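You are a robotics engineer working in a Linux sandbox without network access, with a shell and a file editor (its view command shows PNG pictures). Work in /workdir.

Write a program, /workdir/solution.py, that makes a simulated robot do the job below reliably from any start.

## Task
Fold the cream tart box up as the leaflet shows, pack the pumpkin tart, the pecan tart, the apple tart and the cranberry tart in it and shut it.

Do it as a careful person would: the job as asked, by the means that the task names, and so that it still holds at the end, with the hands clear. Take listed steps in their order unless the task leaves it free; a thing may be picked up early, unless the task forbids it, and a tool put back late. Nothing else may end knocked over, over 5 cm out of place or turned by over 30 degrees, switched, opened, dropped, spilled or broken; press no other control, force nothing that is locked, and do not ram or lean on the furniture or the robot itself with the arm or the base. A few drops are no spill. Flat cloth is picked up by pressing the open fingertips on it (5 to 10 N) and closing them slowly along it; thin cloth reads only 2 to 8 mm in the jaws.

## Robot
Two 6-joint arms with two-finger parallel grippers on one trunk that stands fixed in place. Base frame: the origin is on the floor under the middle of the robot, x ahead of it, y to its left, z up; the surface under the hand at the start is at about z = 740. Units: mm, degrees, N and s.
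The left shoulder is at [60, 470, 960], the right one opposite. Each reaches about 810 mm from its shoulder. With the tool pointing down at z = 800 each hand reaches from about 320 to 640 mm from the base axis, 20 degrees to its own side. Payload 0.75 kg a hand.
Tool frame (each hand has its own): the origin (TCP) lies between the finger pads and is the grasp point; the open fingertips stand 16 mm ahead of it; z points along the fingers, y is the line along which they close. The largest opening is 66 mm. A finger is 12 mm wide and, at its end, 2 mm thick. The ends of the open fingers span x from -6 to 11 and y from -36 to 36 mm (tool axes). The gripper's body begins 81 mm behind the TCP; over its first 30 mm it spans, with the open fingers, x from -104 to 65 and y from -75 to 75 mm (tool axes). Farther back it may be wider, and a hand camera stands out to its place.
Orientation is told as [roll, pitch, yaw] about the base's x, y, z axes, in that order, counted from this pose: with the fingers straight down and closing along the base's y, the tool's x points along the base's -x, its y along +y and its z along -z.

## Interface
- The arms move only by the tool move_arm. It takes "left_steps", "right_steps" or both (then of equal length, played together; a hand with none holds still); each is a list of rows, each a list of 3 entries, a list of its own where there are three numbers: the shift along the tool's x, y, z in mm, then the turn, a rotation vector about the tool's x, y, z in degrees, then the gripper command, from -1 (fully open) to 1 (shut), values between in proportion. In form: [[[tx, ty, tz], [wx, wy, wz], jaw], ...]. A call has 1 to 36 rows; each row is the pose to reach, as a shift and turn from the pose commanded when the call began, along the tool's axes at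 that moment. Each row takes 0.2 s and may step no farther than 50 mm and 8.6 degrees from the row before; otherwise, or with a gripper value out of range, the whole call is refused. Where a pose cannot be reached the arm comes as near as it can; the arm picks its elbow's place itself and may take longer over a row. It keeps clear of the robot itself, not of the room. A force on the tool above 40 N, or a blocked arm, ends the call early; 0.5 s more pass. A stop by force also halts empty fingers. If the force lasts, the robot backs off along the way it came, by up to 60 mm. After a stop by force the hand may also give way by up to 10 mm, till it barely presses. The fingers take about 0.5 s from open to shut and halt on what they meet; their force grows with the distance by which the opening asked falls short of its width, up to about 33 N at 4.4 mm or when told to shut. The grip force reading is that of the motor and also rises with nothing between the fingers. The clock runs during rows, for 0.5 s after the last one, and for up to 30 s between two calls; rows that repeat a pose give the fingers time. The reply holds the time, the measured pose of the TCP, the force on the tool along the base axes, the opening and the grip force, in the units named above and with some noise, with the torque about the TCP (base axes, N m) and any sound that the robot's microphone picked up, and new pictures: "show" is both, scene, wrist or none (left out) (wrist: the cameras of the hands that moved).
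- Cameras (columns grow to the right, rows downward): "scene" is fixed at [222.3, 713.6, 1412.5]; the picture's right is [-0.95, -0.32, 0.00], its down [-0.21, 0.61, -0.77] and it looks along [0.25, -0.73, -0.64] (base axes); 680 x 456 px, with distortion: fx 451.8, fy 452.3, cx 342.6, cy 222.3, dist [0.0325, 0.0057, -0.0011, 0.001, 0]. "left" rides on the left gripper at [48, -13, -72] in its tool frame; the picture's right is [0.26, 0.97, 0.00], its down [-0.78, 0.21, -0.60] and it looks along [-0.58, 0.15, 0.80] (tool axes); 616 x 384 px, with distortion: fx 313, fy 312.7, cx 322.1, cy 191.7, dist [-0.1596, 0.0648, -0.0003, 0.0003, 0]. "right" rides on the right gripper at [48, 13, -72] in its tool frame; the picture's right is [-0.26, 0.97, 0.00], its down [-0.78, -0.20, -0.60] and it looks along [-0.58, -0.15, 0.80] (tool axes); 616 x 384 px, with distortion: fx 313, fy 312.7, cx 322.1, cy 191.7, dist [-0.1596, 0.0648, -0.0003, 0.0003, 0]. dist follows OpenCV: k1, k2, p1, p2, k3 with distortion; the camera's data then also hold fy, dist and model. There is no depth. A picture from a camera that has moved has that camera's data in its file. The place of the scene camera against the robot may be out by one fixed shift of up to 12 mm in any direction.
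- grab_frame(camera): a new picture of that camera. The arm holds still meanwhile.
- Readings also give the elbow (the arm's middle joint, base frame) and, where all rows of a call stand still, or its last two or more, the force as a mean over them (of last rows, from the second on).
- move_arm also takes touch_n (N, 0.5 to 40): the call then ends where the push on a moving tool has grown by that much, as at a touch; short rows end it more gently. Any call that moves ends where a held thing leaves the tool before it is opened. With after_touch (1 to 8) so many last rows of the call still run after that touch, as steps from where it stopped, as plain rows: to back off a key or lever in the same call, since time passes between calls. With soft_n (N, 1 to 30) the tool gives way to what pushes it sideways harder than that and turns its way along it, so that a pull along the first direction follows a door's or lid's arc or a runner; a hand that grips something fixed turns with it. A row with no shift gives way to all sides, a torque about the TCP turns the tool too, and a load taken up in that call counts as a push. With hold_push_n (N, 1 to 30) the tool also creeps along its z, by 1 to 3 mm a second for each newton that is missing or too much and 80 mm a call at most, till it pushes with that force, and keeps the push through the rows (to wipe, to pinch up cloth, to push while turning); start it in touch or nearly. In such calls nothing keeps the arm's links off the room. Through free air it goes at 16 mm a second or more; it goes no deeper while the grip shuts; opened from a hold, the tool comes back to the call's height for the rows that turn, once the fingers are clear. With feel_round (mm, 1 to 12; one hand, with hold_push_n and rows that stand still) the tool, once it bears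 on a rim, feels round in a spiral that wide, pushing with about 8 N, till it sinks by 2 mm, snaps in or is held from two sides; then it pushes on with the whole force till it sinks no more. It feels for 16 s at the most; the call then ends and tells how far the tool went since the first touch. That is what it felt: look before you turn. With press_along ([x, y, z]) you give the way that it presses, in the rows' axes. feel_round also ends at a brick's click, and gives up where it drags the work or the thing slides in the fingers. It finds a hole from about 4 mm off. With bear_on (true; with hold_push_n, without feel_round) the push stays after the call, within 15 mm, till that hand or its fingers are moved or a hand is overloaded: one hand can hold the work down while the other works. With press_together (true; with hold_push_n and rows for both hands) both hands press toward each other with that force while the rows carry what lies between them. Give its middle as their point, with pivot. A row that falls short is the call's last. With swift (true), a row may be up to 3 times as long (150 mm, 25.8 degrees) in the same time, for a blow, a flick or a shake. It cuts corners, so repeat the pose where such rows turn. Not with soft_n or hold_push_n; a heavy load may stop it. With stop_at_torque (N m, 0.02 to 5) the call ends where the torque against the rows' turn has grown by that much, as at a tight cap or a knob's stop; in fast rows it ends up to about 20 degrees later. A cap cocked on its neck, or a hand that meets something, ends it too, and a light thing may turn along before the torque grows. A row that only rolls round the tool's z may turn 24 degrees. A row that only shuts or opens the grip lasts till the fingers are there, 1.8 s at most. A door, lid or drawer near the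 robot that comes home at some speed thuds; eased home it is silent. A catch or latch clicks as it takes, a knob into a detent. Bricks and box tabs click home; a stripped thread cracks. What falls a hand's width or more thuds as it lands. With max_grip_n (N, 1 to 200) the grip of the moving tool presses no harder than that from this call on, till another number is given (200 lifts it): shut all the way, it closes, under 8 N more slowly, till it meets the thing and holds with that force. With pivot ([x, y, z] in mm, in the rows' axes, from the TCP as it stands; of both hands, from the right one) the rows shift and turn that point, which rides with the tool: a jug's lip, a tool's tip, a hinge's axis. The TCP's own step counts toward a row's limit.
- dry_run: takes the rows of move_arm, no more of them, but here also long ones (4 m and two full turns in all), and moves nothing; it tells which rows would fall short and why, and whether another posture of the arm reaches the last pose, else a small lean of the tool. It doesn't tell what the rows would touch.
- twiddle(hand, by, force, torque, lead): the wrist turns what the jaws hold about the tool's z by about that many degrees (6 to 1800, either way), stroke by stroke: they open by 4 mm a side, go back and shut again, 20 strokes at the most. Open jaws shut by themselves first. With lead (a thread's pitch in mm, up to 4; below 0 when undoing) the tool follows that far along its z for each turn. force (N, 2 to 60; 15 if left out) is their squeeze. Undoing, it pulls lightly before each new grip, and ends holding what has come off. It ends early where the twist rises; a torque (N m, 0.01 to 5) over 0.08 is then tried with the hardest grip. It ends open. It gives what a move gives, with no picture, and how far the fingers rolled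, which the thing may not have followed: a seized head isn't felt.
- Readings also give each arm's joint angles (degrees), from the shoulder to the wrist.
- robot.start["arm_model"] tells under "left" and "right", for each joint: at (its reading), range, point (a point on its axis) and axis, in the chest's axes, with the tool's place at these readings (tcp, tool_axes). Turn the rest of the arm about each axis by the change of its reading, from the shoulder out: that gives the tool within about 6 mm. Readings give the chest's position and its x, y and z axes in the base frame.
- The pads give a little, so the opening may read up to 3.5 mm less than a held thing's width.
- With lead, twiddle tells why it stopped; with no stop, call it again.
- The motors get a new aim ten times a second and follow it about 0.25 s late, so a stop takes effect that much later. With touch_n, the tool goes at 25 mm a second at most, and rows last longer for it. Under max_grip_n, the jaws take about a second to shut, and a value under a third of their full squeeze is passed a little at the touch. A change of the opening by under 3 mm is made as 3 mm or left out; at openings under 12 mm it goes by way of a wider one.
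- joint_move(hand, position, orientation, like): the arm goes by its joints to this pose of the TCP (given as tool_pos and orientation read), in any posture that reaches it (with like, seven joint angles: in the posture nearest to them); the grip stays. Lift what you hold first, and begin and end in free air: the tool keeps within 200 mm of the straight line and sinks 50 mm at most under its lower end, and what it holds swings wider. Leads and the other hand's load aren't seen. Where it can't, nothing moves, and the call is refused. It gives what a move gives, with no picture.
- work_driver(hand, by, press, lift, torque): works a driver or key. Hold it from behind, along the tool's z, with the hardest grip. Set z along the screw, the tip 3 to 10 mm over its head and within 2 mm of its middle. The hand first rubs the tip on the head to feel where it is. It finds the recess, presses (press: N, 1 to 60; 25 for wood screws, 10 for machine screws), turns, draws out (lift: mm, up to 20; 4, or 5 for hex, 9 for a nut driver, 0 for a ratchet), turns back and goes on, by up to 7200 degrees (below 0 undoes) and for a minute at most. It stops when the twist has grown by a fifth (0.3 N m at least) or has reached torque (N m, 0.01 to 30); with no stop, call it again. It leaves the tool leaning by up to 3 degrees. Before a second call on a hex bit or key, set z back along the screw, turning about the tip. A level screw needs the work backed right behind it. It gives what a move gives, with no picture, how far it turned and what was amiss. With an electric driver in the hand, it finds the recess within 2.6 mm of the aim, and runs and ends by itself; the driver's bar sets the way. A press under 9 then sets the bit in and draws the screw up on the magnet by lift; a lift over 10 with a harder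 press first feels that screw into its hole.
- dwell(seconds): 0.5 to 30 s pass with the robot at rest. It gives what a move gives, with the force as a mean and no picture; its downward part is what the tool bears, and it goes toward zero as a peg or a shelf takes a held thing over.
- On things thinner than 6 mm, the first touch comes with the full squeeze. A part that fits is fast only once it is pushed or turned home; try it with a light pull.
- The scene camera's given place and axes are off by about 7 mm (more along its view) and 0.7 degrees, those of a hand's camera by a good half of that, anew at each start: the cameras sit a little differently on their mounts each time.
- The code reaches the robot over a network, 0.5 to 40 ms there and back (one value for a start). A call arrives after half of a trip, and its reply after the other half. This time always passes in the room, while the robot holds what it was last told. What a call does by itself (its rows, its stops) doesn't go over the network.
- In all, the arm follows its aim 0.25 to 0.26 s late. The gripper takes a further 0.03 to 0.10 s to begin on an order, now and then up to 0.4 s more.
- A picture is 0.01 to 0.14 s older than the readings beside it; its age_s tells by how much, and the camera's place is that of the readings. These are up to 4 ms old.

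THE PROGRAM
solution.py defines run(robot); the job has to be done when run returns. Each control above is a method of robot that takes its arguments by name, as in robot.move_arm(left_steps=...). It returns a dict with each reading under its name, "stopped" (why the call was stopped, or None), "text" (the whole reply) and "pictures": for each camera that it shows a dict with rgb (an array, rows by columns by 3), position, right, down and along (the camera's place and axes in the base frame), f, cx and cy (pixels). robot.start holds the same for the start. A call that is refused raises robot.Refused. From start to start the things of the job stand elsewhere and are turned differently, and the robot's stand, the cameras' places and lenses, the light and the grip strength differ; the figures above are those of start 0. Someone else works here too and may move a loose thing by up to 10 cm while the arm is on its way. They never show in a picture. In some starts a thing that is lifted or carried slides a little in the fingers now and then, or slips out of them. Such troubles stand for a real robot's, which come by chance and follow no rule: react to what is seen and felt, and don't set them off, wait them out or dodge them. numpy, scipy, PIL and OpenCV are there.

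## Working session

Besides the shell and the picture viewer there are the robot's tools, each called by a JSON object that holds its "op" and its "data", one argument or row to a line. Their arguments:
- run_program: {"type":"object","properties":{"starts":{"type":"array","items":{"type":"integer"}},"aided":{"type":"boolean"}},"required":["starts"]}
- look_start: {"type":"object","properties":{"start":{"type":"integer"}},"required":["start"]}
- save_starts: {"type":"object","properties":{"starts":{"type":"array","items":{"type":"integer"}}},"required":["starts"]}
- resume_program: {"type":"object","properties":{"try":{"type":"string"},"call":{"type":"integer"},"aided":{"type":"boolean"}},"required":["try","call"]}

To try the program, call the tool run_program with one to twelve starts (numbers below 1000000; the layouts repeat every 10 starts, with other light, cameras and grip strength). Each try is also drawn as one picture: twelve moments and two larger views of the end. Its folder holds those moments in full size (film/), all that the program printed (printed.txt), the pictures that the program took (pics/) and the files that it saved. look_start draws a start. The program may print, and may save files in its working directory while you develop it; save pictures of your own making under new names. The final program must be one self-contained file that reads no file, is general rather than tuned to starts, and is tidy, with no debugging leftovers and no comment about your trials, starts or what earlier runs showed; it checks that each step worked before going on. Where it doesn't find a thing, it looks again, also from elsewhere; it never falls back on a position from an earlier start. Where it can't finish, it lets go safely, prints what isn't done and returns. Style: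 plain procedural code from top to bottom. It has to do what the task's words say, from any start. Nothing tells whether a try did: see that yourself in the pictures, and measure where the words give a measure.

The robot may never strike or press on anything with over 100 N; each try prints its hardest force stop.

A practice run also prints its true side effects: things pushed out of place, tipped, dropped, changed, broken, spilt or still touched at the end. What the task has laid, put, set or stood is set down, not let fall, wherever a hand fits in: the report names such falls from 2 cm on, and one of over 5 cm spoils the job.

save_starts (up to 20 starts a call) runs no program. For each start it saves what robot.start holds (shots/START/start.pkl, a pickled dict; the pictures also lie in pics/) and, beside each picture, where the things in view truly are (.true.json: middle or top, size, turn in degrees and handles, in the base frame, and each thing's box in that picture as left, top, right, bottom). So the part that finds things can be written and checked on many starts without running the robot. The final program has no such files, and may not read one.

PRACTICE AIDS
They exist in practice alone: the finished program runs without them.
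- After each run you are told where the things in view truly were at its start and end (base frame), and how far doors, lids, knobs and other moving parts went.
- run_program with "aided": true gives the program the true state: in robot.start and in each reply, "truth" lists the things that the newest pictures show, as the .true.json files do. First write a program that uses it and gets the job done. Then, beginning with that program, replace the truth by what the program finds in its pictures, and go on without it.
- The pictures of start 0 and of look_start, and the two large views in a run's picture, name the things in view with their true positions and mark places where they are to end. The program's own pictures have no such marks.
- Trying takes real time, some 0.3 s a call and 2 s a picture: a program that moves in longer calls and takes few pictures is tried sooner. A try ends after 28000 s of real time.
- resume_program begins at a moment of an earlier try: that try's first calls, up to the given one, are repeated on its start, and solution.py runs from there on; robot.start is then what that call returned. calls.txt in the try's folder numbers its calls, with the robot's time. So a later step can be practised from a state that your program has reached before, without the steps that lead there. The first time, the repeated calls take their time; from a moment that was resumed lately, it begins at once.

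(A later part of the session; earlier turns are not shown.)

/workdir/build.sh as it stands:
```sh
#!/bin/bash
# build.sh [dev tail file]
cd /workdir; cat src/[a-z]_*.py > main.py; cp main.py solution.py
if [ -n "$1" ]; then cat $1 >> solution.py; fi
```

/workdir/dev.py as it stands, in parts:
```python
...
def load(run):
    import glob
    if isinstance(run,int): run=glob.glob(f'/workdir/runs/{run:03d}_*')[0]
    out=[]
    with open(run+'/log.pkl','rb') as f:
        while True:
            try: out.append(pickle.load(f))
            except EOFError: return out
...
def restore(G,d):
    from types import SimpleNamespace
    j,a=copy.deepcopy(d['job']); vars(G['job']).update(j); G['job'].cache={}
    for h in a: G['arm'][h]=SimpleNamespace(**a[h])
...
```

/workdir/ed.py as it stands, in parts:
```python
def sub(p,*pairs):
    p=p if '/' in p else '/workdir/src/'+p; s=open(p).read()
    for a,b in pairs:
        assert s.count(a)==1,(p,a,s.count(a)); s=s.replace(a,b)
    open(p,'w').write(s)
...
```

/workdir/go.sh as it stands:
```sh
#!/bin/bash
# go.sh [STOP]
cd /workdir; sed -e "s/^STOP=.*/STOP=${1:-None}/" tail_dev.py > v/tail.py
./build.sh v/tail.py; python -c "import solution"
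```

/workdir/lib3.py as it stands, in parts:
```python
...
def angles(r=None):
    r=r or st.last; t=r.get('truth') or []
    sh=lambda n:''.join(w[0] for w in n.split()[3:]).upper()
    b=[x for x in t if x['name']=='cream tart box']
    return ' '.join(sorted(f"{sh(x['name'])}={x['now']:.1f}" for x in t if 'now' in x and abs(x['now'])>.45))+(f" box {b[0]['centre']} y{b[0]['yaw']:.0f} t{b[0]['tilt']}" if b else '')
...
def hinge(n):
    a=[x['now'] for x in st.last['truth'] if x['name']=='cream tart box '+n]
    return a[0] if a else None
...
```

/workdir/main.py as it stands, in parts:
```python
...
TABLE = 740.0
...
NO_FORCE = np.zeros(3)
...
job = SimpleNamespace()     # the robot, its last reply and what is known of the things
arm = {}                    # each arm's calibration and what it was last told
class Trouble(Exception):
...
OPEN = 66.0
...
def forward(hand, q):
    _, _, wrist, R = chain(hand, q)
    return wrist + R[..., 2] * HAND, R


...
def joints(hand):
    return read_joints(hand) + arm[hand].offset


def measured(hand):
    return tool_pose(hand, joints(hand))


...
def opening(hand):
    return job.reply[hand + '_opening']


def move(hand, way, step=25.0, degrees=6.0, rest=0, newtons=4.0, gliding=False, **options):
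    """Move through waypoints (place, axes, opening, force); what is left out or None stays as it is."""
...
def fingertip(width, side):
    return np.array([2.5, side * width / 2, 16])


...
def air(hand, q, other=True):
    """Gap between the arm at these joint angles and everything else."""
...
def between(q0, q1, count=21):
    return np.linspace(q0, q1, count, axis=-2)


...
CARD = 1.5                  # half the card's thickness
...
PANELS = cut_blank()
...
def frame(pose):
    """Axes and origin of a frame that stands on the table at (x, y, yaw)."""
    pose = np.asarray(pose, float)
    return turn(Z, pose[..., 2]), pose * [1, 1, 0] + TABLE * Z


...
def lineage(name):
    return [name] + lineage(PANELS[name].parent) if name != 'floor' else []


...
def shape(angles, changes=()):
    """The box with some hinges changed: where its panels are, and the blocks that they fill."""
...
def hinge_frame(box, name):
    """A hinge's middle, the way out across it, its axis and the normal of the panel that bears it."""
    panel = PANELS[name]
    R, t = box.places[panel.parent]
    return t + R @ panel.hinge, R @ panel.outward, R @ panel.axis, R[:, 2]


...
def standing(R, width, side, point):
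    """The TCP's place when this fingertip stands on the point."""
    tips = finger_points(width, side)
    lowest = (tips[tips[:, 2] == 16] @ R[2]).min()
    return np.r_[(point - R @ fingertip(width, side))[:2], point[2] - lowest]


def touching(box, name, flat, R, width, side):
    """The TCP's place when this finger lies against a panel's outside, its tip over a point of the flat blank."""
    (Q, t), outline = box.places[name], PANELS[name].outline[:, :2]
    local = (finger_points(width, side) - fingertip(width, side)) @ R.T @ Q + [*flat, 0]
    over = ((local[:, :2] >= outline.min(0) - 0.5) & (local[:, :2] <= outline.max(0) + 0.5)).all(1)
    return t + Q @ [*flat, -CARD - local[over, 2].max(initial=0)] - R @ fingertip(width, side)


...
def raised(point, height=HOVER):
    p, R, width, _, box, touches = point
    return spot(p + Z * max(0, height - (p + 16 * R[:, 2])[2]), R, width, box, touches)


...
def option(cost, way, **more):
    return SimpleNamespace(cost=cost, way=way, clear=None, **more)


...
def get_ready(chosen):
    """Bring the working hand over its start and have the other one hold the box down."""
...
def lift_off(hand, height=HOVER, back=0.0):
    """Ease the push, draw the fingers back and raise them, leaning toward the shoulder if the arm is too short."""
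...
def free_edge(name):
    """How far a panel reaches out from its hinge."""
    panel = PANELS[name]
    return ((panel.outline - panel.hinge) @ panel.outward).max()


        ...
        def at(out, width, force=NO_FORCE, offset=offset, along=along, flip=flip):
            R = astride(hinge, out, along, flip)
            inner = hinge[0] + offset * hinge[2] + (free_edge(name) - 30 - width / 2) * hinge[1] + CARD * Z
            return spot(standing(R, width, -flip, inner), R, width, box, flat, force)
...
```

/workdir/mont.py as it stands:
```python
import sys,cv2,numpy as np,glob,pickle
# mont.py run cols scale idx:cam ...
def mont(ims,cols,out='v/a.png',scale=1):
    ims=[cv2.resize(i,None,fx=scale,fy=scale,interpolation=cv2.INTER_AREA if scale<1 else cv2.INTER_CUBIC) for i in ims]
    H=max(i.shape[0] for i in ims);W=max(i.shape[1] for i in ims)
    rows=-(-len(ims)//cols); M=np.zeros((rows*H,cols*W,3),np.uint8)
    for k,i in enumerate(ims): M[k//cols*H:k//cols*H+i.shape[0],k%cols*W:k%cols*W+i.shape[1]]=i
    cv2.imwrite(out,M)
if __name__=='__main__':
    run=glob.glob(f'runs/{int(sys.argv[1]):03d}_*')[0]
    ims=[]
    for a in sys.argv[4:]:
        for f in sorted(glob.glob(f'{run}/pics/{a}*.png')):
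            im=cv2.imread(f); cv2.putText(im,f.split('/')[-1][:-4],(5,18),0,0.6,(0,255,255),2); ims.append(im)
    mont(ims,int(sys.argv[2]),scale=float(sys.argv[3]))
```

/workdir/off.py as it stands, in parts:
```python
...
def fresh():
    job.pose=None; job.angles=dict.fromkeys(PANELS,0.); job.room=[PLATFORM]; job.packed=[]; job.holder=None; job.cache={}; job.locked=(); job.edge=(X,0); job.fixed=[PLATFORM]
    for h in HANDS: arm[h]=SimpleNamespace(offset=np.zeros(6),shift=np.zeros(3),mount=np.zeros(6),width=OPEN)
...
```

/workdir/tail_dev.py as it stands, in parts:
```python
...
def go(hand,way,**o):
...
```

```bash
cd /workdir && cat > t32.py <<'E'
from off import *
import sys
# picks: per try the heights of the tips when pressing, widths and result
np.set_printoptions(precision=1,suppress=True,linewidth=200)
for run in sorted(glob.glob(f'runs/{sys.argv[1]}*')):
    fresh(); L=dev.load(run); dev.restore(vars(M),[d for d in L if d['tag']=='surveyed'][0]); line=None; T={}
    for d in L:
        if 'job' in d: dev.restore(vars(M),d)
        if 'left_tool_pos' in d['r']: job.reply=d['r']
        for t in d['r'].get('truth') or []: T[t['name']]=t
        kw=d.get('kw',{}); h='left' if 'left_steps' in kw else 'right' if 'right_steps' in kw else None
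        if h and d['tag'] in ('s0','s2','s8','s11'):
            Q,t=frame(job.pose); P,R=measured(h); w=opening(h); name={'s0':'left side','s2':'right side','s8':'inner wall','s11':'lid flap'}[d['tag']]; o=PANELS[name].outward
            tips=sorted([((P+R@fingertip(w,s)-t)@Q) for s in (1,-1)],key=lambda v:-v@o); edge=PANELS[name].hinge@o+free_edge(name)
            if kw.get('max_grip_n')==10:
                if line is None: line=f"{run[-2:]} {d['tag']:3} n{d['n']} {h[0]} al {np.degrees(np.arcsin(R[:,2]@Q@PANELS[name].axis)):3.0f} x{np.sign(R[:,0]@Q@PANELS[name].axis):2.0f}"; b0=np.array(T['cream tart box']['centre'][:2]); nm=name
                line+=f" | e {tips[0]@o-edge:4.1f} z {tips[0][2]:4.1f} {tips[1][2]:4.1f} w {w:.0f} Fz {job.reply[h+'_force'][2]:.0f}"; nxt=1
            elif line and nxt: line+=f" >w {w:.0f} z {tips[0][2]:.0f}"; nxt=0
        if line and d['tag']=='look' and d['r'].get('pictures'):
            print(line,'=>',[round(T['cream tart box '+n]['now']) for n in lineage(nm) if 'cream tart box '+n in T][:2],'mv %.0f'%np.linalg.norm(T['cream tart box']['centre'][:2]-b0)); line=None
E
python t32.py 084_
```

```text
20 s0  n86 l al -12 x 1 | e -0.2 z  1.5  3.9 w 62 Fz 19 >w 34 z 12 | e  4.5 z  1.9  3.8 w 60 Fz 26 >w 24 z 18 => [2] mv 6
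20 s0  n128 l al   0 x-1 | e -0.7 z -0.2  2.3 w 60 Fz 18 >w 58 z 16 | e  0.3 z -0.2  2.3 w 58 Fz 20 >w 48 z 30 => [20] mv 4
20 s2  n185 l al  12 x-1 | e  0.6 z -0.3  2.3 w 64 Fz 18 >w 38 z 10 | e  3.2 z -0.4  2.4 w 63 Fz 18 >w 50 z 32 => [12] mv 6
20 s8  n390 l al   0 x 1 | e -0.2 z  0.5  2.8 w 63 Fz 23 >w 62 z 16 | e -0.3 z  0.5  3.0 w 63 Fz 18 >w 47 z 43 => [5, 9] mv 6
21 s0  n102 l al   0 x-1 | e  0.8 z  0.2  2.5 w 59 Fz 18 >w 58 z 16 | e  1.1 z -0.1  2.4 w 59 Fz 20 >w 28 z 20 => [12] mv 14
21 s2  n172 l al  -0 x-1 | e  0.5 z -0.2  2.7 w 62 Fz 20 >w 61 z 16 | e  0.0 z -0.3  2.6 w 61 Fz 18 >w 47 z 31 => [20] mv 9
21 s8  n374 l al  -0 x 1 | e -0.1 z  0.9  3.1 w 63 Fz 20 >w 62 z 17 | e -1.3 z  0.4  3.0 w 63 Fz 18 >w 50 z 43 => [19, 3] mv 9
21 s11 n542 l al   0 x-1 | e  0.0 z -0.0  2.3 w 60 Fz 16 >w 56 z 15 | e -0.5 z  0.3  2.4 w 56 Fz 20 >w 6 z 14 => [13, 0] mv 20
22 s0  n101 l al   0 x-1 | e  0.1 z  0.2  2.6 w 63 Fz 17 >w 42 z 13 | e  4.9 z  0.6  2.5 w 62 Fz 22 >w 26 z 18 => [0] mv 4
22 s0  n126 l al   0 x-1 | e  0.4 z -0.0  2.5 w 61 Fz 19 >w 48 z 14 | e  3.8 z  0.1  2.4 w 59 Fz 22 >w 39 z 26 => [14] mv 1
22 s2  n178 l al  -0 x-1 | e -0.1 z  0.6  3.3 w 64 Fz 22 >w 63 z 17 | e  0.1 z  0.6  3.3 w 61 Fz 18 >w 52 z 33 => [20] mv 8
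22 s8  n363 l al   0 x 1 | e  0.5 z -0.6  2.2 w 63 Fz 19 >w 62 z 16 | e  0.4 z -0.8  2.1 w 62 Fz 18 >w 51 z 43 => [9, 12] mv 5
23 s0  n86 l al   0 x 1 | e  0.7 z  0.8  2.7 w 62 Fz 18 >w 40 z 12 | e  4.6 z  0.5  2.4 w 60 Fz 22 >w 23 z 16 => [0] mv 4
23 s0  n112 l al   0 x 1 | e  0.5 z  0.6  2.7 w 61 Fz 18 >w 49 z 14 | e  3.7 z  0.5  2.5 w 60 Fz 22 >w 21 z 16 => [0] mv 4
23 s0  n138 l al   0 x 1 | e  0.6 z  0.5  2.5 w 62 Fz 20 >w 41 z 12 | e  3.6 z  0.8  2.6 w 61 Fz 21 >w 22 z 16 => [0] mv 5
24 s0  n85 l al -12 x 1 | e  2.5 z  2.2  4.5 w 62 Fz 19 >w 60 z 18 | e  2.1 z  1.8  4.2 w 61 Fz 23 >w 53 z 35 => [20] mv 8
24 s2  n158 l al   0 x-1 | e -1.3 z -0.3  2.6 w 63 Fz 18 >w 62 z 16 | e -1.7 z -0.5  2.7 w 63 Fz 18 >w 55 z 34 => [22] mv 8
24 s8  n362 l al   0 x 1 | e  1.4 z  0.7  3.3 w 63 Fz 22 >w 62 z 17 | e  1.5 z  0.8  3.4 w 62 Fz 19 >w 50 z 43 => [20, 4] mv 9
24 s11 n483 l al  -0 x-1 | e  0.4 z  0.5  2.6 w 61 Fz 16 >w 59 z 16 | e -0.2 z  0.1  2.6 w 60 Fz 18 >w 41 z 27 => [23, 0] mv 12
25 s0  n103 l al   0 x 1 | e -1.0 z -0.3  2.2 w 62 Fz 17 >w 37 z 11 | e  5.8 z  0.2  2.2 w 60 Fz 24 >w 4 z 8 => [0] mv 4
25 s0  n128 l al   0 x 1 | e -0.8 z -0.6  2.2 w 61 Fz 16 >w 31 z 10 | e  4.6 z -0.2  2.0 w 56 Fz 24 >w 20 z 15 => [7] mv 4
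25 s2  n217 l al   0 x-1 | e -0.3 z -0.9  1.6 w 63 Fz 17 >w 62 z 16 | e -3.4 z -1.2  1.7 w 59 Fz 18 >w 47 z 30 => [17] mv 9
25 s8  n421 l al   0 x 1 | e  1.2 z -0.1  2.0 w 64 Fz 20 >w 64 z 16 | e -0.5 z -0.5  2.1 w 64 Fz 19 >w 46 z 39 => [18, 2] mv 13
25 s11 n647 l al  -0 x-1 | e -0.6 z -1.0  1.7 w 61 Fz 12 >w 28 z 9 | e -8.7 z -0.5  1.7 w 47 Fz 15 >w 7 z 13 => [5, 0] mv 11
25 s11 n681 l al   0 x-1 | e -0.8 z -1.0  1.6 w 61 Fz 12 >w 48 z 14 | e -12.4 z -0.1  1.8 w 42 Fz 15 >w 40 z 25 => [20, 0] mv 12
26 s0  n122 l al   0 x 1 | e -1.0 z -2.0  0.9 w 63 Fz 19 >w 62 z 15 | e -2.1 z -2.3  0.8 w 61 Fz 16 >w 48 z 29 => [18] mv 7
26 s2  n189 l al  -0 x-1 | e -0.4 z -0.6  1.9 w 63 Fz 18 >w 50 z 14 | e  3.0 z -0.2  1.9 w 62 Fz 22 >w 30 z 20 => [3] mv 5
26 s2  n215 l al  -0 x-1 | e -0.5 z -0.0  2.1 w 62 Fz 18 >w 61 z 16 | e -0.5 z -0.4  1.9 w 62 Fz 18 >w 48 z 30 => [17] mv 6
26 s8  n447 l al   0 x 1 | e -15.4 z  0.5  0.6 w 37 Fz 18 >w 13 z 3 | e -4.8 z -0.6  0.5 w 59 Fz 19 >w 0 z 9 => [0, 0] mv 8
26 s8  n474 l al   0 x 1 | e -0.5 z -2.1  0.5 w 64 Fz 18 >w 63 z 15 | e -2.2 z -2.2  0.6 w 64 Fz 18 >w 12 z 9 => [-1, 4] mv 10
26 s8  n499 l al   0 x 1 | e -0.7 z -2.5  0.5 w 63 Fz 19 >w 62 z 14 | e -0.9 z -2.6  0.5 w 60 Fz 16 >w 17 z 17 => [2, 7] mv 16
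26 s11 n621 l al  -0 x-1 | e -0.7 z  0.1  2.5 w 61 Fz 18 >w 60 z 16 | e -1.1 z  0.0  2.3 w 60 Fz 23 >w 39 z 27 => [20, 0] mv 7
27 s0  n102 l al   0 x-1 | e  0.8 z  0.2  2.7 w 61 Fz 15 >w 60 z 16 | e  0.4 z  0.2  2.7 w 61 Fz 19 >w 38 z 25 => [16] mv 12
27 s2  n189 l al  -0 x-1 | e  0.2 z  0.0  2.7 w 62 Fz 20 >w 61 z 16 | e  0.8 z  0.1  2.8 w 60 Fz 16 >w 51 z 33 => [19] mv 8
27 s8  n395 l al   0 x 1 | e -0.1 z -0.7  2.1 w 62 Fz 20 >w 61 z 15 | e  0.5 z -0.8  2.2 w 62 Fz 18 >w 50 z 42 => [16, 5] mv 10
27 s11 n518 l al   0 x-1 | e -0.0 z  0.8  3.2 w 61 Fz 17 >w 59 z 16 | e -0.3 z  0.5  3.2 w 60 Fz 18 >w 36 z 24 => [20, 0] mv 14
28 s0  n108 l al  -0 x 1 | e  1.0 z  2.1  4.4 w 62 Fz 22 >w 61 z 18 | e  2.7 z  2.1  4.6 w 61 Fz 20 >w 52 z 35 => [19] mv 5
28 s2  n175 l al  -0 x-1 | e -1.0 z  0.4  2.9 w 62 Fz 20 >w 61 z 17 | e -1.0 z  0.3  3.1 w 62 Fz 21 >w 48 z 31 => [18] mv 5
28 s8  n429 l al   0 x 1 | e  3.4 z  5.3  5.0 w 64 Fz 23 >w 48 z 15 | e  1.8 z  5.1  4.9 w 62 Fz 21 >w 0 z 6 => [0, 0] mv 0
28 s8  n453 l al   0 x 1 | e  1.7 z  2.1  4.8 w 64 Fz 21 >w 64 z 19 | e  1.6 z  2.4  5.1 w 64 Fz 18 >w 46 z 43 => [20, 1] mv 230
29 s0  n87 l al   0 x-1 | e  0.9 z  0.2  2.2 w 61 Fz 17 >w 48 z 13 | e  3.3 z  0.4  2.3 w 60 Fz 20 >w 19 z 14 => [2] mv 4
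29 s0  n114 l al   0 x 1 | e -0.1 z  0.3  2.4 w 61 Fz 18 >w 60 z 16 | e -0.2 z  0.1  2.4 w 61 Fz 19 >w 47 z 30 => [19] mv 4
29 s2  n170 l al  12 x-1 | e -1.2 z -0.1  2.6 w 64 Fz 20 >w 46 z 12 | e  0.2 z -0.4  2.4 w 61 Fz 19 >w 48 z 31 => [16] mv 4
29 s8  n376 l al   0 x 1 | e  0.9 z  0.1  2.4 w 63 Fz 22 >w 62 z 16 | e  0.9 z -0.1  2.6 w 63 Fz 20 >w 51 z 43 => [8, 13] mv 5
```

```bash
cd /workdir && cat > t33.py <<'E'
from off import *
import sys
# air along every joint move
np.set_printoptions(precision=0,suppress=True,linewidth=200)
for run in sorted(glob.glob(f'runs/{sys.argv[1]}*')):
    fresh(); L=dev.load(run); dev.restore(vars(M),[d for d in L if d['tag']=='surveyed'][0]); on=False; out=[]
    for d in L:
        if d['tag']=='surveyed': on=True
        if 'job' in d and on: dev.restore(vars(M),d)
        if d['call']=='joint_move' and on:
            h=d['kw']['hand']; q0=joints(h); arm[h].width=opening(h); job.reply=d['r']; q1=joints(h); a=air(h,between(q0,q1),other=False)
            if a.min()<float(sys.argv[2]) and (a.argmin() not in (0,20) or a.min()<5 or np.sort(a)[3]<a.min()+5): out.append(f"{d['n']}{d['tag']}:{a[0]:.0f},{a.min():.0f}@{a.argmin()},{a[-1]:.0f}")
            if len(sys.argv)>3 and d['n']==int(sys.argv[3]): print(a,forward(h,between(q0,q1))[0][:8],q0,q1)
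        if 'left_tool_pos' in d['r']: job.reply=d['r']
    print(run[-2:],*out)
E
python t33.py 084_start28 20 462;  python t33.py 084_ 20
```

```text
[ 20.  30.  40.  51.  63.  77.  91. 106. 121. 137. 143. 144. 147. 151. 158. 167. 179. 192. 200. 208. 210.] [[358.  15. 838.]
 [359.  23. 855.]
 [359.  31. 871.]
 [359.  41. 886.]
 [358.  53. 900.]
 [357.  65. 913.]
 [356.  78. 925.]
 [354.  92. 936.]] [ 47.  31. 105.  91.  26. -25.] [ 24. -23. 123.   4.  61.  -5.]
28
20
21 704look:-3,-3@0,97
22
23
24
25
26
27 861s20:101,15@17,18
28
29
```

```bash
cd /workdir && cat ed.py && cat > v/e1.py <<'E'
from ed import sub,cut
sub('f_steps','''        way = [raised(at(3, OPEN)), at(3, OPEN), at(-twist / 2, 58), at(-twist, 56), raised(at(8 - twist, 62))]
        choices.append(option(abs(offset) / 20 + abs(along) / 3 + (twists[0] - twist) / 3, way, at=at, twist=twist, axis=hinge[2]))''',
'''        way = [raised(at(3, OPEN)), at(3, OPEN), at(-twist / 2, 58), at(-twist, 56), raised(at(-24, OPEN))]
        choices.append(option(abs(offset) / 20 + abs(along) / 3 + (twists[0] - twist) / 3, way, at=at, twist=twist, hinge=hinge))''')
sub('f_steps','''    hand, press, tilt = chosen.hand, -26 * Z, 3.2
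    get_ready(chosen)

    def lean(out, width, jaws=None, **options):
        p, R, *_ = chosen.at(out, width)
        go(hand, [(p, R, width if jaws is None else jaws, press)], **options)
''','''    hand, tilt, (_, outward, axis, _) = chosen.hand, 3.2, chosen.hinge
    squeeze, inward = ((12, 4), (15, 7), (9, 4))[job.attempt % 3]
    get_ready(chosen)

    def lean(out, width, jaws=None, **options):
        p, R, *_ = chosen.at(out, width)
        go(hand, [(p, R, width if jaws is None else jaws, -28 * Z - inward * outward * (jaws == 0))], **options)
''')
sub('f_steps','@ chosen.axis','@ axis')
sub('f_steps','max_grip_n=10)','max_grip_n=squeeze)')
sub('f_steps','''    move(hand, [(None, None, min(OPEN, width + 8), NO_FORCE)], max_grip_n=200, newtons=13)
    lift_off(hand)
''','''    move(hand, [(None, None, min(OPEN, width + 8), NO_FORCE)], max_grip_n=200, newtons=13)
    p, R, *_ = chosen.at(-24, OPEN)
    go(hand, [(p + 10 * Z, R, OPEN, NO_FORCE)])
    lift_off(hand)
''')
sub('f_steps','''    stages = [(None, 62, 0, 0, 30), (None, 44, 0, 0, 30), ((8, 10, 5), 42, 0, -1, 30), ((22, 15, 10), 40, 1, -1, 30),
              ((42, 18, 12), 40, 2, -1, 36), ((62, 18, 14), 40, 3, 0, 44), ((80, 18, 14), 40, 3, 0, 52),
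              ((50, 18, 14), 40, 0, 0, 60), ((18, 20, 24), 36, 0, 0, 60), ((18, 20, 24), 13, 0, 0, 60),''',
'''    stages = [(None, 18, 0, 0, 30), (None, 0, 0, 0, 30), ((7, 10, 14), 35, 1, -1, 30), ((22, 14, 16), 33, 2, -1, 30),
              ((42, 16, 16), 32, 3, -1, 36), ((62, 16, 16), 32, 3, 0, 44), ((80, 16, 16), 32, 3, 0, 52),
              ((50, 16, 16), 32, 0, 0, 60), ((18, 20, 24), 32, 0, 0, 60), ((18, 20, 24), 13, 0, 0, 60),''')
sub('f_steps','''    hinge, choices = hinge_frame(shape(angles), 'front wall'), []
    # hinge angles, the fingertip's distance from the inner wall's hinge, push''','''    hinge, (Q, t), choices = hinge_frame(shape(angles), 'front wall'), shape(angles).places['inner wall'], []
    edge = t + Q @ [0, -187.2, -CARD]
    # hinge angles, the fingertip's distance from the inner wall's hinge (at first from where its edge touches), push''')
sub('f_steps','''            p = touching(now, 'inner wall', flat, R, width, flip) if bends else standing(R, width, flip, np.array([*flat, 0.5]))
''','''            under = np.array([0, edge[1] + min(edge[2] / 2, 12) - reach * (1 + edge[2] / 40), 0.5])
            p = touching(now, 'inner wall', flat, R, width, flip) if bends else standing(R, width, flip, under)
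''')
sub('e_plan','''    up = max(0, TABLE + height - (p + 16 * a.R[:, 2])[2])''','''    up = max(0, TABLE + height - (p + 16 * a.R[:, 2])[2] + abs(a.R[2, 1]) * a.width / 4)''')
sub('j_steps','''    for _ in range(5):
        if step.done():''','''    for job.attempt in range(6):
        if step.done():''')
E
python v/e1.py && sed -i "s/^TRACE=.*/TRACE=('s9',)/; s/^TRIES=.*/TRIES=1/" tail_dev.py && ./go.sh 10
```

```text
def sub(p,*pairs):
    p=p if '/' in p else '/workdir/src/'+p; s=open(p).read()
    for a,b in pairs:
        assert s.count(a)==1,(p,a,s.count(a)); s=s.replace(a,b)
    open(p,'w').write(s)
def cut(p,a,b,new):
    p=p if '/' in p else '/workdir/src/'+p; s=open(p).read(); i=s.index(a); j=s.index(b,i+1) if b else len(s); open(p,'w').write(s[:i]+new+s[j:])Traceback (most recent call last):
  File "/workdir/v/e1.py", line 2, in <module>
    sub('f_steps','''        way = [raised(at(3, OPEN)), at(3, OPEN), at(-twist / 2, 58), at(-twist, 56), raised(at(8 - twist, 62))]
    ~~~^^^^^^^^^^^^^^^^^^^^^^^^^^^^^^^^^^^^^^^^^^^^^^^^^^^^^^^^^^^^^^^^^^^^^^^^^^^^^^^^^^^^^^^^^^^^^^^^^^^^^^^^^^^^^^^^^^^^^^^^^^^^^
            choices.append(option(abs(offset) / 20 + abs(along) / 3 + (twists[0] - twist) / 3, way, at=at, twist=twist, axis=hinge[2]))''',
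            ^^^^^^^^^^^^^^^^^^^^^^^^^^^^^^^^^^^^^^^^^^^^^^^^^^^^^^^^^^^^^^^^^^^^^^^^^^^^^^^^^^^^^^^^^^^^^^^^^^^^^^^^^^^^^^^^^^^^^^^^^^^^^^^
    '''        way = [raised(at(3, OPEN)), at(3, OPEN), at(-twist / 2, 58), at(-twist, 56), raised(at(-24, OPEN))]
    ^^^^^^^^^^^^^^^^^^^^^^^^^^^^^^^^^^^^^^^^^^^^^^^^^^^^^^^^^^^^^^^^^^^^^^^^^^^^^^^^^^^^^^^^^^^^^^^^^^^^^^^^^^^^^^
            choices.append(option(abs(offset) / 20 + abs(along) / 3 + (twists[0] - twist) / 3, way, at=at, twist=twist, hinge=hinge))''')
            ^^^^^^^^^^^^^^^^^^^^^^^^^^^^^^^^^^^^^^^^^^^^^^^^^^^^^^^^^^^^^^^^^^^^^^^^^^^^^^^^^^^^^^^^^^^^^^^^^^^^^^^^^^^^^^^^^^^^^^^^^^^^^
  File "/workdir/ed.py", line 2, in sub
    p=p if '/' in p else '/workdir/src/'+p; s=open(p).read()
                                              ~~~~^^^
FileNotFoundError: [Errno 2] No such file or directory: '/workdir/src/f_steps'
```

```bash
cd /workdir && cat > ed.py <<'E'
def path(p): return p if '/' in p else '/workdir/src/'+p+('' if p.endswith('.py') else '.py')
def sub(p,*pairs):
    p=path(p); s=open(p).read()
    if isinstance(pairs[0],str): pairs=[pairs]
    for a,b in pairs:
        assert s.count(a)==1,(p,a,s.count(a)); s=s.replace(a,b)
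    open(p,'w').write(s)
def cut(p,a,b,new):
    p=path(p); s=open(p).read(); i=s.index(a); j=s.index(b,i+1) if b else len(s); open(p,'w').write(s[:i]+new+s[j:])
E
sed -i 's/(None, 18, 0, 0, 30)/(None, 25, 0, 0, 30)/; s|edge\[1\] + min(edge\[2\] / 2, 12) - reach \* (1 + edge\[2\] / 40)|min(edge[1] + edge[2] / 2, -174) - reach|' v/e1.py && python v/e1.py && sed -i "s/^TRACE=.*/TRACE=('s9',)/; s/^TRIES=.*/TRIES=1/" tail_dev.py && ./go.sh 10
```

```text
(no output)
```

{"op": "resume_program", "data": {
  "try": "084_start20",
  "call": 406,
  "aided": true
}}

```text
start 20: the program ran to its end; ended at 766 s after 71 calls; force stops 0; side effects: none; picture: runs/085_start20/film.png
truly, at the start (base frame, mm): cream tart box middle [425.0, 19.0, 741.0], turned 13.0 degrees; pumpkin tart middle [360.0, -273.0, 762.0], turned -77.0 degrees; cream tart box inside top [424.0, 21.0, 743.0], turned 13.0 degrees; pecan tart middle [379.0, -356.0, 762.0], turned -37.0 degrees; apple tart middle [454.0, -252.0, 762.0], turned 3.0 degrees; cranberry tart middle [472.0, -335.0, 762.0], turned 43.0 degrees; serving board middle [416.0, -304.0, 746.0], turned -77.0 degrees; cream tart box left side middle [321.0, -5.0, 741.0], turned to 0.0 degrees (shut 90.0, open 0.0); cream tart box left back ear middle [296.0, 99.0, 741.0], turned to 0.0 degrees (shut 90.0, open 0.0); cream tart box left front ear middle [345.0, -110.0, 741.0], turned to -0.0 degrees (shut 90.0, open 0.0); cream tart box back wall middle [400.0, 124.0, 741.0], turned to -0.0 degrees (shut 90.0, open 0.0); cream tart box front wall middle [449.0, -85.0, 741.0], turned to -0.0 degrees (shut 90.0, open 0.0); cream tart box wall top middle [456.0, -113.0, 741.0], turned to -0.0 degrees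 (shut 90.0, open 0.0); cream tart box left lid wing middle [282.0, 204.0, 741.0], turned to 0.0 degrees (shut 90.0, open 0.0); cream tart box inner wall middle [463.0, -141.0, 741.0], turned to -0.0 degrees (shut 90.0, open 0.0); cream tart box right side middle [529.0, 44.0, 741.0], turned to -0.0 degrees (shut 90.0, open 0.0)
truly, at the end (base frame, mm): cream tart box middle [370.0, 129.0, 742.0], turned -17.0 degrees; pumpkin tart middle [360.0, -273.0, 762.0], turned -77.0 degrees; cream tart box inside top [371.0, 131.0, 743.0], turned -17.0 degrees; pecan tart middle [379.0, -356.0, 762.0], turned -37.0 degrees; apple tart middle [454.0, -252.0, 762.0], turned 3.0 degrees; cranberry tart middle [472.0, -335.0, 762.0], turned 43.0 degrees; cream tart box left back ear middle [338.0, 220.0, 771.0], turned to 89.4 degrees (shut 90.0, open 0.0); cream tart box left lid wing middle [338.0, 360.0, 742.0], turned to 0.0 degrees (shut 90.0, open 0.0); serving board middle [416.0, -304.0, 746.0], turned -77.0 degrees; cream tart box lid middle [430.0, 330.0, 742.0], turned to -0.0 degrees (shut 90.0, open 0.0); cream tart box back wall middle [401.0, 232.0, 742.0], turned to 0.0 degrees (shut 90.0, open 0.0); cream tart box left side middle [289.0, 153.0, 767.0], turned to 82.1 degrees (shut 90.0, open 0.0); cream tart box right back ear middle [446.0, 188.0, 770.0], turned to 91.2 degrees (shut 90.0, open 0.0); cream tart box lid flap middle [458.0, 423.0, 741.0], turned to 0.0 degrees (shut 90.0, open 0.0); cream tart box right lid wing middle [524.0, 305.0, 742.0], turned to 0.1 degrees (shut 90.0, open 0.0); cream tart box left front ear middle [294.0, 70.0, 771.0], turned to 89.2 degrees (shut 90.0, open 0.0)
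truly, parts that move: cream tart box left side turns from 90 (shut) to 0 (open) degrees: 0 at the start, 0 to 158.7 on the way, 82.1 at the end; cream tart box left back ear turns from 90 (shut) to 0 (open) degrees: 0 at the start, -71.3 to 156.5 on the way, 89.4 at the end; cream tart box left front ear turns from 90 (shut) to 0 (open) degrees: -0 at the start, -71.3 to 156.8 on the way, 89.2 at the end; cream tart box back wall turns from 90 (shut) to 0 (open) degrees: -0 at the start, -0.3 to 0.1 on the way, 0 at the end; cream tart box front wall turns from 90 (shut) to 0 (open) degrees: -0 at the start, -0.5 to 92.6 on the way, 49.6 at the end; cream tart box wall top turns from 90 (shut) to 0 (open) degrees: -0 at the start, -0 to 40.1 on the way, 18.1 at the end; cream tart box left lid wing turns from 90 (shut) to 0 (open) degrees: 0 at the start, 0 to 0 on the way, 0 at the end; cream tart box inner wall turns from 90 (shut) to 0 (open) degrees: -0 at the start, -0 to 21.7 on the way, 7.5 at the end
```

```bash
cd /workdir && cut -c1-200 runs/085*/out.txt
```

```text
resumed /workdir/runs/084_start20/marks.pkl step9 406 off 0.10
9 fold the front wall n 406 t 694
   hand right cost 2.0 clear 18 posture 0 n 406
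      r tips [-207    9] [-181   24] want [-205    9] [-179   24] F [-1  2] [ 1 16] box [-1.  1. -0.] FW 0 WT 9 IW 5 LS 82 RS 84 LFE 87 RFE 83 417
      r tips [-206    3] [-180   18] want [-205    2] [-179   17] F [-2  2] [ 0 17] box [-1.  1. -0.] FW 0 WT 9 IW 5 LS 82 RS 84 LFE 87 RFE 83 419
      r tips [-182    2] [-156   17] want [-180    2] [-154   17] F [-3  2] [-1 16] box [-1.  1. -0.] FW 0 WT 9 IW 5 LS 82 RS 84 LFE 87 RFE 83 421
      r tips [-174   21] [-148   36] want [-173   20] [-147   35] F [-1 -2] [ 0 17] box [-1.  1. -0.] FW 5 WT 17 IW 9 LS 82 RS 84 LFE 87 RFE 83 423
      r tips [-158   49] [-132   64] want [-157   48] [-131   63] F [ 1 -5] [ 1 16] box [-1.  1. -0.] FW 19 WT 23 IW 13 LS 82 RS 84 LFE 87 RFE 83 425
      r tips [-134   71] [-102   90] want [-133   71] [-102   89] F [-7  0] [ 0 17] box [-1.  1. -0.] FW 37 WT 27 IW 16 LS 82 RS 84 LFE 87 RFE 83 427
      r tips [-108   85] [-70 107] want [-107   85] [-69 107] F [-7  0] [ 0 17] box [-1.  1. -0.] FW 58 WT 24 IW 14 LS 82 RS 84 LFE 87 RFE 84 429
      r tips [-79  90] [-36 116] want [-80  88] [-35 114] F [-7  1] [ 0 17] box [-1.  1. -0.] FW 78 WT 23 IW 14 LS 82 RS 84 LFE 87 RFE 88 431
      r tips [-125   78] [-73 107] want [-123   78] [-71 108] F [ 6 -2] [ 0 17] box [-1.  1. -0.] FW 52 WT 16 IW 9 LS 82 RS 84 LFE 87 RFE 85 433
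      r tips [-153   50] [-101   80] want [-151   49] [-99  79] F [ 5 -2] [ 1 18] box [-1.  1. -0.] FW 37 WT 13 IW 8 LS 82 RS 84 LFE 87 RFE 85 435
      r tips [-143   33] [-91  62] want [-142   32] [-90  62] F [-3  1] [ 0 17] box [-1.  1. -0.] FW 37 WT 13 IW 8 LS 82 RS 84 LFE 87 RFE 85 437
      r tips [-127   55] [-75  85] want [-127   54] [-75  84] F [ 0 -4] [ 0 18] box [-1.  1. -0.] FW 46 WT 13 IW 8 LS 82 RS 84 LFE 87 RFE 85 439
      r tips [-105   66] [-53  96] want [-104   67] [-52  97] F [-7 -1] [ 1 18] box [-1.  1. -0.] FW 68 WT 13 IW 8 LS 82 RS 84 LFE 87 RFE 86 441
      r tips [-82  71] [-30 102] want [-82  70] [-30 100] F [-8  0] [ 0 17] box [-1.  1. -0.] FW 87 WT 14 IW 8 LS 82 RS 84 LFE 89 RFE 89 443
      r tips [-69  68] [-17  99] want [-69  68] [-17  98] F [-11   3] [ 1 16] box [-1.  1. -0.] FW 92 WT 28 IW 13 LS 82 RS 83 LFE 107 RFE 110 445
      r tips [-66  65] [-14  95] want [-65  64] [-13  94] F [-10   6] [ 1 17] box [-1.  1. -0.] FW 93 WT 40 IW 16 LS 82 RS 83 LFE 109 RFE 114 447
      r tips [-74  62] [-22  92] want [-75  61] [-23  91] F [ 0 11] [ 1 16] box [-1.  1. -0.] FW 91 WT 39 IW 13 LS 82 RS 83 LFE 96 RFE 98 449
      r tips [-94  51] [-42  80] want [-90  55] [-38  85] F [ 1 12] [ 1 16] box [-1.  1. -0.] FW 78 WT 18 IW 8 LS 82 RS 83 LFE 89 RFE 87 451
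      r tips [-106   47] [-54  76] want [-101   45] [-49  75] F [-8 18] [ 0 16] box [-1.  1. -0.] FW 63 WT 18 IW 8 LS 82 RS 83 LFE 89 RFE 85 453
      r tips [-119   22] [-66  50] want [-109   33] [-57  63] F [1 0] [ 0 17] box [ 0.  1. -0.] FW 50 WT 18 IW 8 LS 82 RS 83 LFE 89 RFE 85 455
      hold [ 0.7  1.2 -0.3] FW 50 WT 18 n 457
      r tips [-116   44] [-64  74] want [-113   44] [-61  74] F [ 5 -2] [ 0 17] box [-1.  1. -0.] FW 52 WT 18 IW 8 LS 82 RS 83 LFE 89 RFE 85 459
      r tips [-126   50] [-74  80] want [-126   49] [-74  79] F [ 5 -3] [ 1 17] box [-1.  1. -0.] FW 50 WT 18 IW 8 LS 82 RS 83 LFE 89 RFE 85 461
   look 2 [378.7 128.7 -16.6] err [ 1.6 -0.8  0.4] FW 50/50 WT 25/18 IW -0/8 n 472
GIVING UP too many tries
calls 477 robot s 765.8 real s 135 cpu 4 08:42:45
```

```bash
cd /workdir && cat > v/e1.py <<'E'
from ed import sub,cut
sub('f_steps','''              ((91, 46, 24), 13, 8, 10, 60), ((78, 66, 24), 13, 3, 14, 60), ((60, 86, 24), 13, 0, 16, 60), ((43, 104, 24), 13, -1, 16, 60),
              ((27, 122, 24), 13, -1, 16, 60), ((32, 90, 18), 13, 0, 0, 60), ((34, 45, 18), 13, 0, 0, 60)]''',
'''              ((92, 50, 24), 13, 8, 10, 60), ((92, 76, 24), 13, 6, 14, 60), ((75, 88, 24), 13, 3, 15, 60), ((58, 98, 24), 13, 2, 15, 60),
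              ((42, 108, 24), 13, 2, 14, 60), ((27, 122, 24), 13, 2, 12, 60), ((32, 90, 18), 13, 0, 0, 60), ((34, 45, 18), 13, 0, 0, 60)]''')
E
python v/e1.py && ./go.sh 11
```

```text
(no output)
```

{"op": "resume_program", "data": {
  "try": "084_start20",
  "call": 406,
  "aided": true
}}

```text
start 20: the program ran to its end; ended at 768 s after 73 calls; force stops 0; side effects: none; picture: runs/086_start20/film.png
truly, at the start (base frame, mm): cream tart box middle [425.0, 19.0, 741.0], turned 13.0 degrees; pumpkin tart middle [360.0, -273.0, 762.0], turned -77.0 degrees; cream tart box inside top [424.0, 21.0, 743.0], turned 13.0 degrees; pecan tart middle [379.0, -356.0, 762.0], turned -37.0 degrees; apple tart middle [454.0, -252.0, 762.0], turned 3.0 degrees; cranberry tart middle [472.0, -335.0, 762.0], turned 43.0 degrees; serving board middle [416.0, -304.0, 746.0], turned -77.0 degrees; cream tart box left side middle [321.0, -5.0, 741.0], turned to 0.0 degrees (shut 90.0, open 0.0); cream tart box left back ear middle [296.0, 99.0, 741.0], turned to 0.0 degrees (shut 90.0, open 0.0); cream tart box left front ear middle [345.0, -110.0, 741.0], turned to -0.0 degrees (shut 90.0, open 0.0); cream tart box back wall middle [400.0, 124.0, 741.0], turned to -0.0 degrees (shut 90.0, open 0.0); cream tart box front wall middle [449.0, -85.0, 741.0], turned to -0.0 degrees (shut 90.0, open 0.0); cream tart box wall top middle [456.0, -113.0, 741.0], turned to -0.0 degrees (shut 90.0, open 0.0); cream tart box left lid wing middle [282.0, 204.0, 741.0], turned to 0.0 degrees (shut 90.0, open 0.0); cream tart box inner wall middle [463.0, -141.0, 741.0], turned to -0.0 degrees (shut 90.0, open 0.0); cream tart box right side middle [529.0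, 44.0, 741.0], turned to -0.0 degrees (shut 90.0, open 0.0)
truly, at the end (base frame, mm): cream tart box middle [370.0, 129.0, 742.0], turned -16.0 degrees; pumpkin tart middle [360.0, -273.0, 762.0], turned -77.0 degrees; cream tart box inside top [370.0, 131.0, 743.0], turned -16.0 degrees; pecan tart middle [379.0, -356.0, 762.0], turned -37.0 degrees; apple tart middle [454.0, -252.0, 762.0], turned 3.0 degrees; cranberry tart middle [472.0, -335.0, 762.0], turned 43.0 degrees; cream tart box left back ear middle [338.0, 220.0, 771.0], turned to 89.4 degrees (shut 90.0, open 0.0); cream tart box left lid wing middle [337.0, 360.0, 742.0], turned to 0.0 degrees (shut 90.0, open 0.0); serving board middle [416.0, -304.0, 746.0], turned -77.0 degrees; cream tart box lid middle [429.0, 330.0, 741.0], turned to 0.0 degrees (shut 90.0, open 0.0); cream tart box back wall middle [400.0, 232.0, 741.0], turned to -0.0 degrees (shut 90.0, open 0.0); cream tart box left side middle [288.0, 153.0, 767.0], turned to 82.4 degrees (shut 90.0, open 0.0); cream tart box right back ear middle [445.0, 188.0, 770.0], turned to 91.2 degrees (shut 90.0, open 0.0); cream tart box lid flap middle [457.0, 423.0, 742.0], turned to 0.0 degrees (shut 90.0, open 0.0); cream tart box right lid wing middle [523.0, 306.0, 742.0], turned to 0.1 degrees (shut 90.0, open 0.0); cream tart box right side middle [451.0, 105.0, 767.0], turned to 83.8 degrees (shut 90.0, open 0.0)
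truly, parts that move: cream tart box left side turns from 90 (shut) to 0 (open) degrees: 0 at the start, 0 to 82.4 on the way, 82.4 at the end; cream tart box left back ear turns from 90 (shut) to 0 (open) degrees: 0 at the start, 0 to 89.5 on the way, 89.4 at the end; cream tart box left front ear turns from 90 (shut) to 0 (open) degrees: -0 at the start, -0 to 110.4 on the way, 79 at the end; cream tart box back wall turns from 90 (shut) to 0 (open) degrees: -0 at the start, -0 to 0.1 on the way, -0 at the end; cream tart box front wall turns from 90 (shut) to 0 (open) degrees: -0 at the start, -0.5 to 92.8 on the way, 39.3 at the end; cream tart box wall top turns from 90 (shut) to 0 (open) degrees: -0 at the start, -0 to 95.9 on the way, 54.6 at the end; cream tart box left lid wing turns from 90 (shut) to 0 (open) degrees: 0 at the start, 0 to 0 on the way, 0 at the end; cream tart box inner wall turns from 90 (shut) to 0 (open) degrees: -0 at the start, -0 to 16.6 on the way, 7.5 at the end
```

```bash
cd /workdir && tail -n +16 runs/086*/out.txt | cut -c1-200
```

```text
      r tips [-105   66] [-53  97] want [-104   67] [-52  97] F [-7  0] [ 1 17] box [-0.  1. -0.] FW 68 WT 13 IW 8 LS 82 RS 84 LFE 87 RFE 86 441
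      r tips [-82  72] [-30 102] want [-82  70] [-30 100] F [-8  0] [ 1 18] box [-0.  1. -0.] FW 87 WT 15 IW 8 LS 82 RS 84 LFE 89 RFE 89 443
      r tips [-70  69] [-17  99] want [-69  68] [-17  98] F [-11   3] [ 1 17] box [-0.  1. -0.] FW 92 WT 28 IW 13 LS 82 RS 83 LFE 106 RFE 110 445
      r tips [-64  64] [-12  94] want [-63  62] [-11  92] F [-10   6] [ 1 18] box [-0.  1. -0.] FW 93 WT 46 IW 17 LS 82 RS 83 LFE 110 RFE 116 447
      r tips [-62  60] [-10  89] want [-60  55] [-8 85] F [-10  13] [ 2 16] box [-0.  1. -0.] FW 93 WT 61 IW 17 LS 82 RS 83 LFE 109 RFE 115 449
      r tips [-73  60] [-22  90] want [-75  55] [-23  85] F [ 5 12] [ 0 18] box [-0.  1.  1.] FW 81 WT 70 IW 17 LS 82 RS 84 LFE 96 RFE 90 451
      r tips [-86  58] [-35  88] want [-90  51] [-38  81] F [ 3 15] [ 1 18] box [-0.  1.  1.] FW 67 WT 78 IW 16 LS 82 RS 84 LFE 85 RFE 86 453
      r tips [-98  53] [-47  84] want [-101   43] [-49  73] F [-1 15] [ 1 17] box [-0.  1.  1.] FW 52 WT 89 IW 12 LS 82 RS 84 LFE 82 RFE 85 455
      r tips [-101   51] [-51  82] want [-109   33] [-57  63] F [-4 23] [ 1 18] box [-0.  1.  1.] FW 48 WT 94 IW 9 LS 82 RS 84 LFE 80 RFE 85 457
      hold [0.  1.1 0.7] FW 46 WT 96 LFE 80 n 459
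      r tips [-113   48] [-61  78] want [-113   44] [-61  74] F [4 1] [ 2 20] box [-0.  1.  1.] FW 36 WT 84 IW 12 LS 82 RS 84 LFE 79 RFE 85 461
      r tips [-126   50] [-74  80] want [-126   49] [-74  79] F [ 5 -2] [ 1 20] box [-0.  1.  1.] FW 39 WT 55 IW 8 LS 82 RS 84 LFE 79 RFE 85 463
   look 2 [377.8 129.1 -16.7] err [ 0.7 -0.4 -0.7] FW 41/39 WT 59/55 IW 1/8 LFE 88/79! n 474
GIVING UP too many tries
calls 479 robot s 768.2 real s 126 cpu 5 08:46:35
```

```bash
cd /workdir && cat > v/e1.py <<'E'
from ed import sub,cut
cut('f_steps','''              ((92, 50, 24), 13, 8, 10, 60)''','''    for out, along, flip''','''              ((92, 50, 22), 13, 8, 9, 60), ((92, 72, 22), 13, 6, 13, 60), ((75, 74, 22), 13, 1, 13, 60), ((58, 80, 22), 13, -1, 13, 60),
              ((42, 90, 22), 13, -1, 13, 60), ((27, 100, 22), 13, 0, 12, 60), ((12, 114, 22), 13, 0, 10, 60),
              ((28, 88, 18), 13, 0, 0, 60), ((34, 45, 18), 13, 0, 0, 60)]
''')
sub('j_steps',"job.angles['front wall'] > 22 and job.angles['wall top'] + job.angles['inner wall'] > 66","job.angles['front wall'] > 15 and job.angles['wall top'] + job.angles['inner wall'] > 56")
E
python v/e1.py && ./go.sh 11
```

```text
(no output)
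```

{"op": "resume_program", "data": {
  "try": "084_start20",
  "call": 406,
  "aided": true
}}

```text
start 20: the program ran to its end; ended at 863 s after 132 calls; force stops 0; side effects: none; picture: runs/087_start20/film.png
truly, at the start (base frame, mm): cream tart box middle [425.0, 19.0, 741.0], turned 13.0 degrees; pumpkin tart middle [360.0, -273.0, 762.0], turned -77.0 degrees; cream tart box inside top [424.0, 21.0, 743.0], turned 13.0 degrees; pecan tart middle [379.0, -356.0, 762.0], turned -37.0 degrees; apple tart middle [454.0, -252.0, 762.0], turned 3.0 degrees; cranberry tart middle [472.0, -335.0, 762.0], turned 43.0 degrees; serving board middle [416.0, -304.0, 746.0], turned -77.0 degrees; cream tart box left side middle [321.0, -5.0, 741.0], turned to 0.0 degrees (shut 90.0, open 0.0); cream tart box left back ear middle [296.0, 99.0, 741.0], turned to 0.0 degrees (shut 90.0, open 0.0); cream tart box left front ear middle [345.0, -110.0, 741.0], turned to -0.0 degrees (shut 90.0, open 0.0); cream tart box back wall middle [400.0, 124.0, 741.0], turned to -0.0 degrees (shut 90.0, open 0.0); cream tart box front wall middle [449.0, -85.0, 741.0], turned to -0.0 degrees (shut 90.0, open 0.0); cream tart box wall top middle [456.0, -113.0, 741.0], turned to -0.0 degrees (shut 90.0, open 0.0); cream tart box left lid wing middle [282.0, 204.0, 741.0], turned to 0.0 degrees (shut 90.0, open 0.0); cream tart box inner wall middle [463.0, -141.0, 741.0], turned to -0.0 degrees (shut 90.0, open 0.0); cream tart box right side middle [529.0, 44.0, 741.0], turned to -0.0 degrees (shut 90.0, open 0.0)
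truly, at the end (base frame, mm): cream tart box middle [373.0, -50.0, 742.0], turned 7.0 degrees; pumpkin tart middle [360.0, -273.0, 762.0], turned -77.0 degrees; cream tart box inside top [373.0, -49.0, 743.0], turned 7.0 degrees; pecan tart middle [379.0, -356.0, 762.0], turned -37.0 degrees; apple tart middle [454.0, -252.0, 762.0], turned 3.0 degrees; cranberry tart middle [472.0, -335.0, 762.0], turned 43.0 degrees; cream tart box wall top middle [383.0, -128.0, 793.0], turned to 80.6 degrees (shut 90.0, open 0.0); cream tart box left side middle [292.0, -61.0, 767.0], turned to 88.7 degrees (shut 90.0, open 0.0); cream tart box left front ear middle [331.0, -135.0, 768.0], turned to 89.6 degrees (shut 90.0, open 0.0); cream tart box left back ear middle [310.0, 21.0, 768.0], turned to 89.5 degrees (shut 90.0, open 0.0); cream tart box inner wall middle [383.0, -125.0, 768.0], turned to 98.5 degrees (shut 90.0, open 0.0); cream tart box front wall middle [383.0, -132.0, 767.0], turned to 89.5 degrees (shut 90.0, open 0.0); cream tart box right back ear middle [417.0, 33.0, 768.0], turned to 91.0 degrees (shut 90.0, open 0.0); cream tart box right side middle [455.0, -40.0, 767.0], turned to 88.7 degrees (shut 90.0, open 0.0); cream tart box back wall middle [360.0, 56.0, 742.0], turned to -0.1 degrees (shut 90.0, open 0.0); cream tart box lid middle [347.0, 157.0, 741.0], turned to 0.1 degrees (shut 90.0, open 0.0)
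truly, parts that move: cream tart box left side turns from 90 (shut) to 0 (open) degrees: 0 at the start, 0 to 88.7 on the way, 88.7 at the end; cream tart box left back ear turns from 90 (shut) to 0 (open) degrees: 0 at the start, 0 to 90.7 on the way, 89.5 at the end; cream tart box left front ear turns from 90 (shut) to 0 (open) degrees: -0 at the start, -0 to 111.7 on the way, 89.6 at the end; cream tart box back wall turns from 90 (shut) to 0 (open) degrees: -0 at the start, -1.5 to 0.2 on the way, -0.1 at the end; cream tart box front wall turns from 90 (shut) to 0 (open) degrees: -0 at the start, -0.5 to 92.8 on the way, 89.5 at the end; cream tart box wall top turns from 90 (shut) to 0 (open) degrees: -0 at the start, -0 to 113.8 on the way, 80.6 at the end; cream tart box left lid wing turns from 90 (shut) to 0 (open) degrees: 0 at the start, 0 to 0 on the way, 0 at the end; cream tart box inner wall turns from 90 (shut) to 0 (open) degrees: -0 at the start, -0 to 108 on the way, 98.5 at the end
```

```bash
cd /workdir && tail -n +19 runs/087*/out.txt | cut -c1-200
```

```text
      r tips [-65  65] [-13  95] want [-63  63] [-11  93] F [-9  7] [ 0 16] box [ 1.  2. -0.] FW 93 WT 43 IW 16 LS 82 RS 83 LFE 112 RFE 118 448
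      r tips [-63  59] [-11  89] want [-60  56] [-8 86] F [-8  9] [ 0 17] box [ 1.  2. -0.] FW 93 WT 62 IW 16 LS 82 RS 83 LFE 111 RFE 117 450
      r tips [-77  60] [-26  90] want [-77  59] [-25  89] F [ 3 11] [ 0 16] box [ 1.  2. -0.] FW 77 WT 72 IW 16 LS 83 RS 84 LFE 91 RFE 88 452
      r tips [-95  55] [-44  84] want [-93  56] [-41  86] F [0 9] [ 1 18] box [ 1.  2. -0.] FW 57 WT 86 IW 14 LS 83 RS 84 LFE 83 RFE 85 454
      r tips [-112   43] [-59  72] want [-105   48] [-53  78] F [-3 10] [ 1 17] box [ 1.  2. -0.] FW 33 WT 100 IW 12 LS 83 RS 84 LFE 80 RFE 85 456
      r tips [-120   31] [-67  60] want [-113   39] [-61  69] F [-1  4] [ 0 19] box [ 1.  2. -0.] FW 16 WT 108 IW 13 LS 83 RS 84 LFE 82 RFE 85 458
      r tips [-122   24] [-70  54] want [-118   26] [-66  56] F [-2  5] [ 1 18] box [ 1.  2. -0.] FW 8 WT 114 IW 13 LS 83 RS 84 LFE 82 RFE 85 460
      hold [ 1.1  1.5 -0.2] FW 6 WT 114 IW 13 LFE 82 n 462
      r tips [-119   44] [-67  74] want [-117   42] [-65  72] F [-1 -1] [ 1 17] box [ 1.  2. -0.] FW 29 WT 87 IW 10 LS 83 RS 84 LFE 82 RFE 85 464
      r tips [-128   49] [-76  79] want [-126   49] [-74  79] F [ 6 -2] [ 1 17] box [ 1.  2. -0.] FW 32 WT 66 IW 8 LS 83 RS 84 LFE 82 RFE 85 466
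   look 2 [377.9 129.  -16.8] err [-0.2 -0.4  0.2] FW 35/32 WT 66/66 LFE 87/82! n 478
10 roll the inner wall in and lock it n 478 t 768
   carry [377.9 129.  -16.8] [380. -50.   6.] n 478
   look 2 [380.8 -50.5   6.4] err [ 0.7 -1.  -0.6] LFE 83/82 n 498
   hand right cost 0.0 clear 18 posture 0 n 498
      rolled [-0.2 -0.8  0.3] FW 89 WT 80 IW 86 LS 88 LFE 90 RS 88 RFE 90 n 520
      clicks 2 n 528
   look 2 [381.4 -49.9   6.9] err [ 1.2 -0.3 -0.1] FW 90/90 WT 92/81 IW 86/98! LS 89/89 LFE 80/90! RS 88/89 RFE 92/90 n 538
   OVERRIDE inner wall
calls 538 robot s 863.4 real s 297 cpu 22 08:49:53
```

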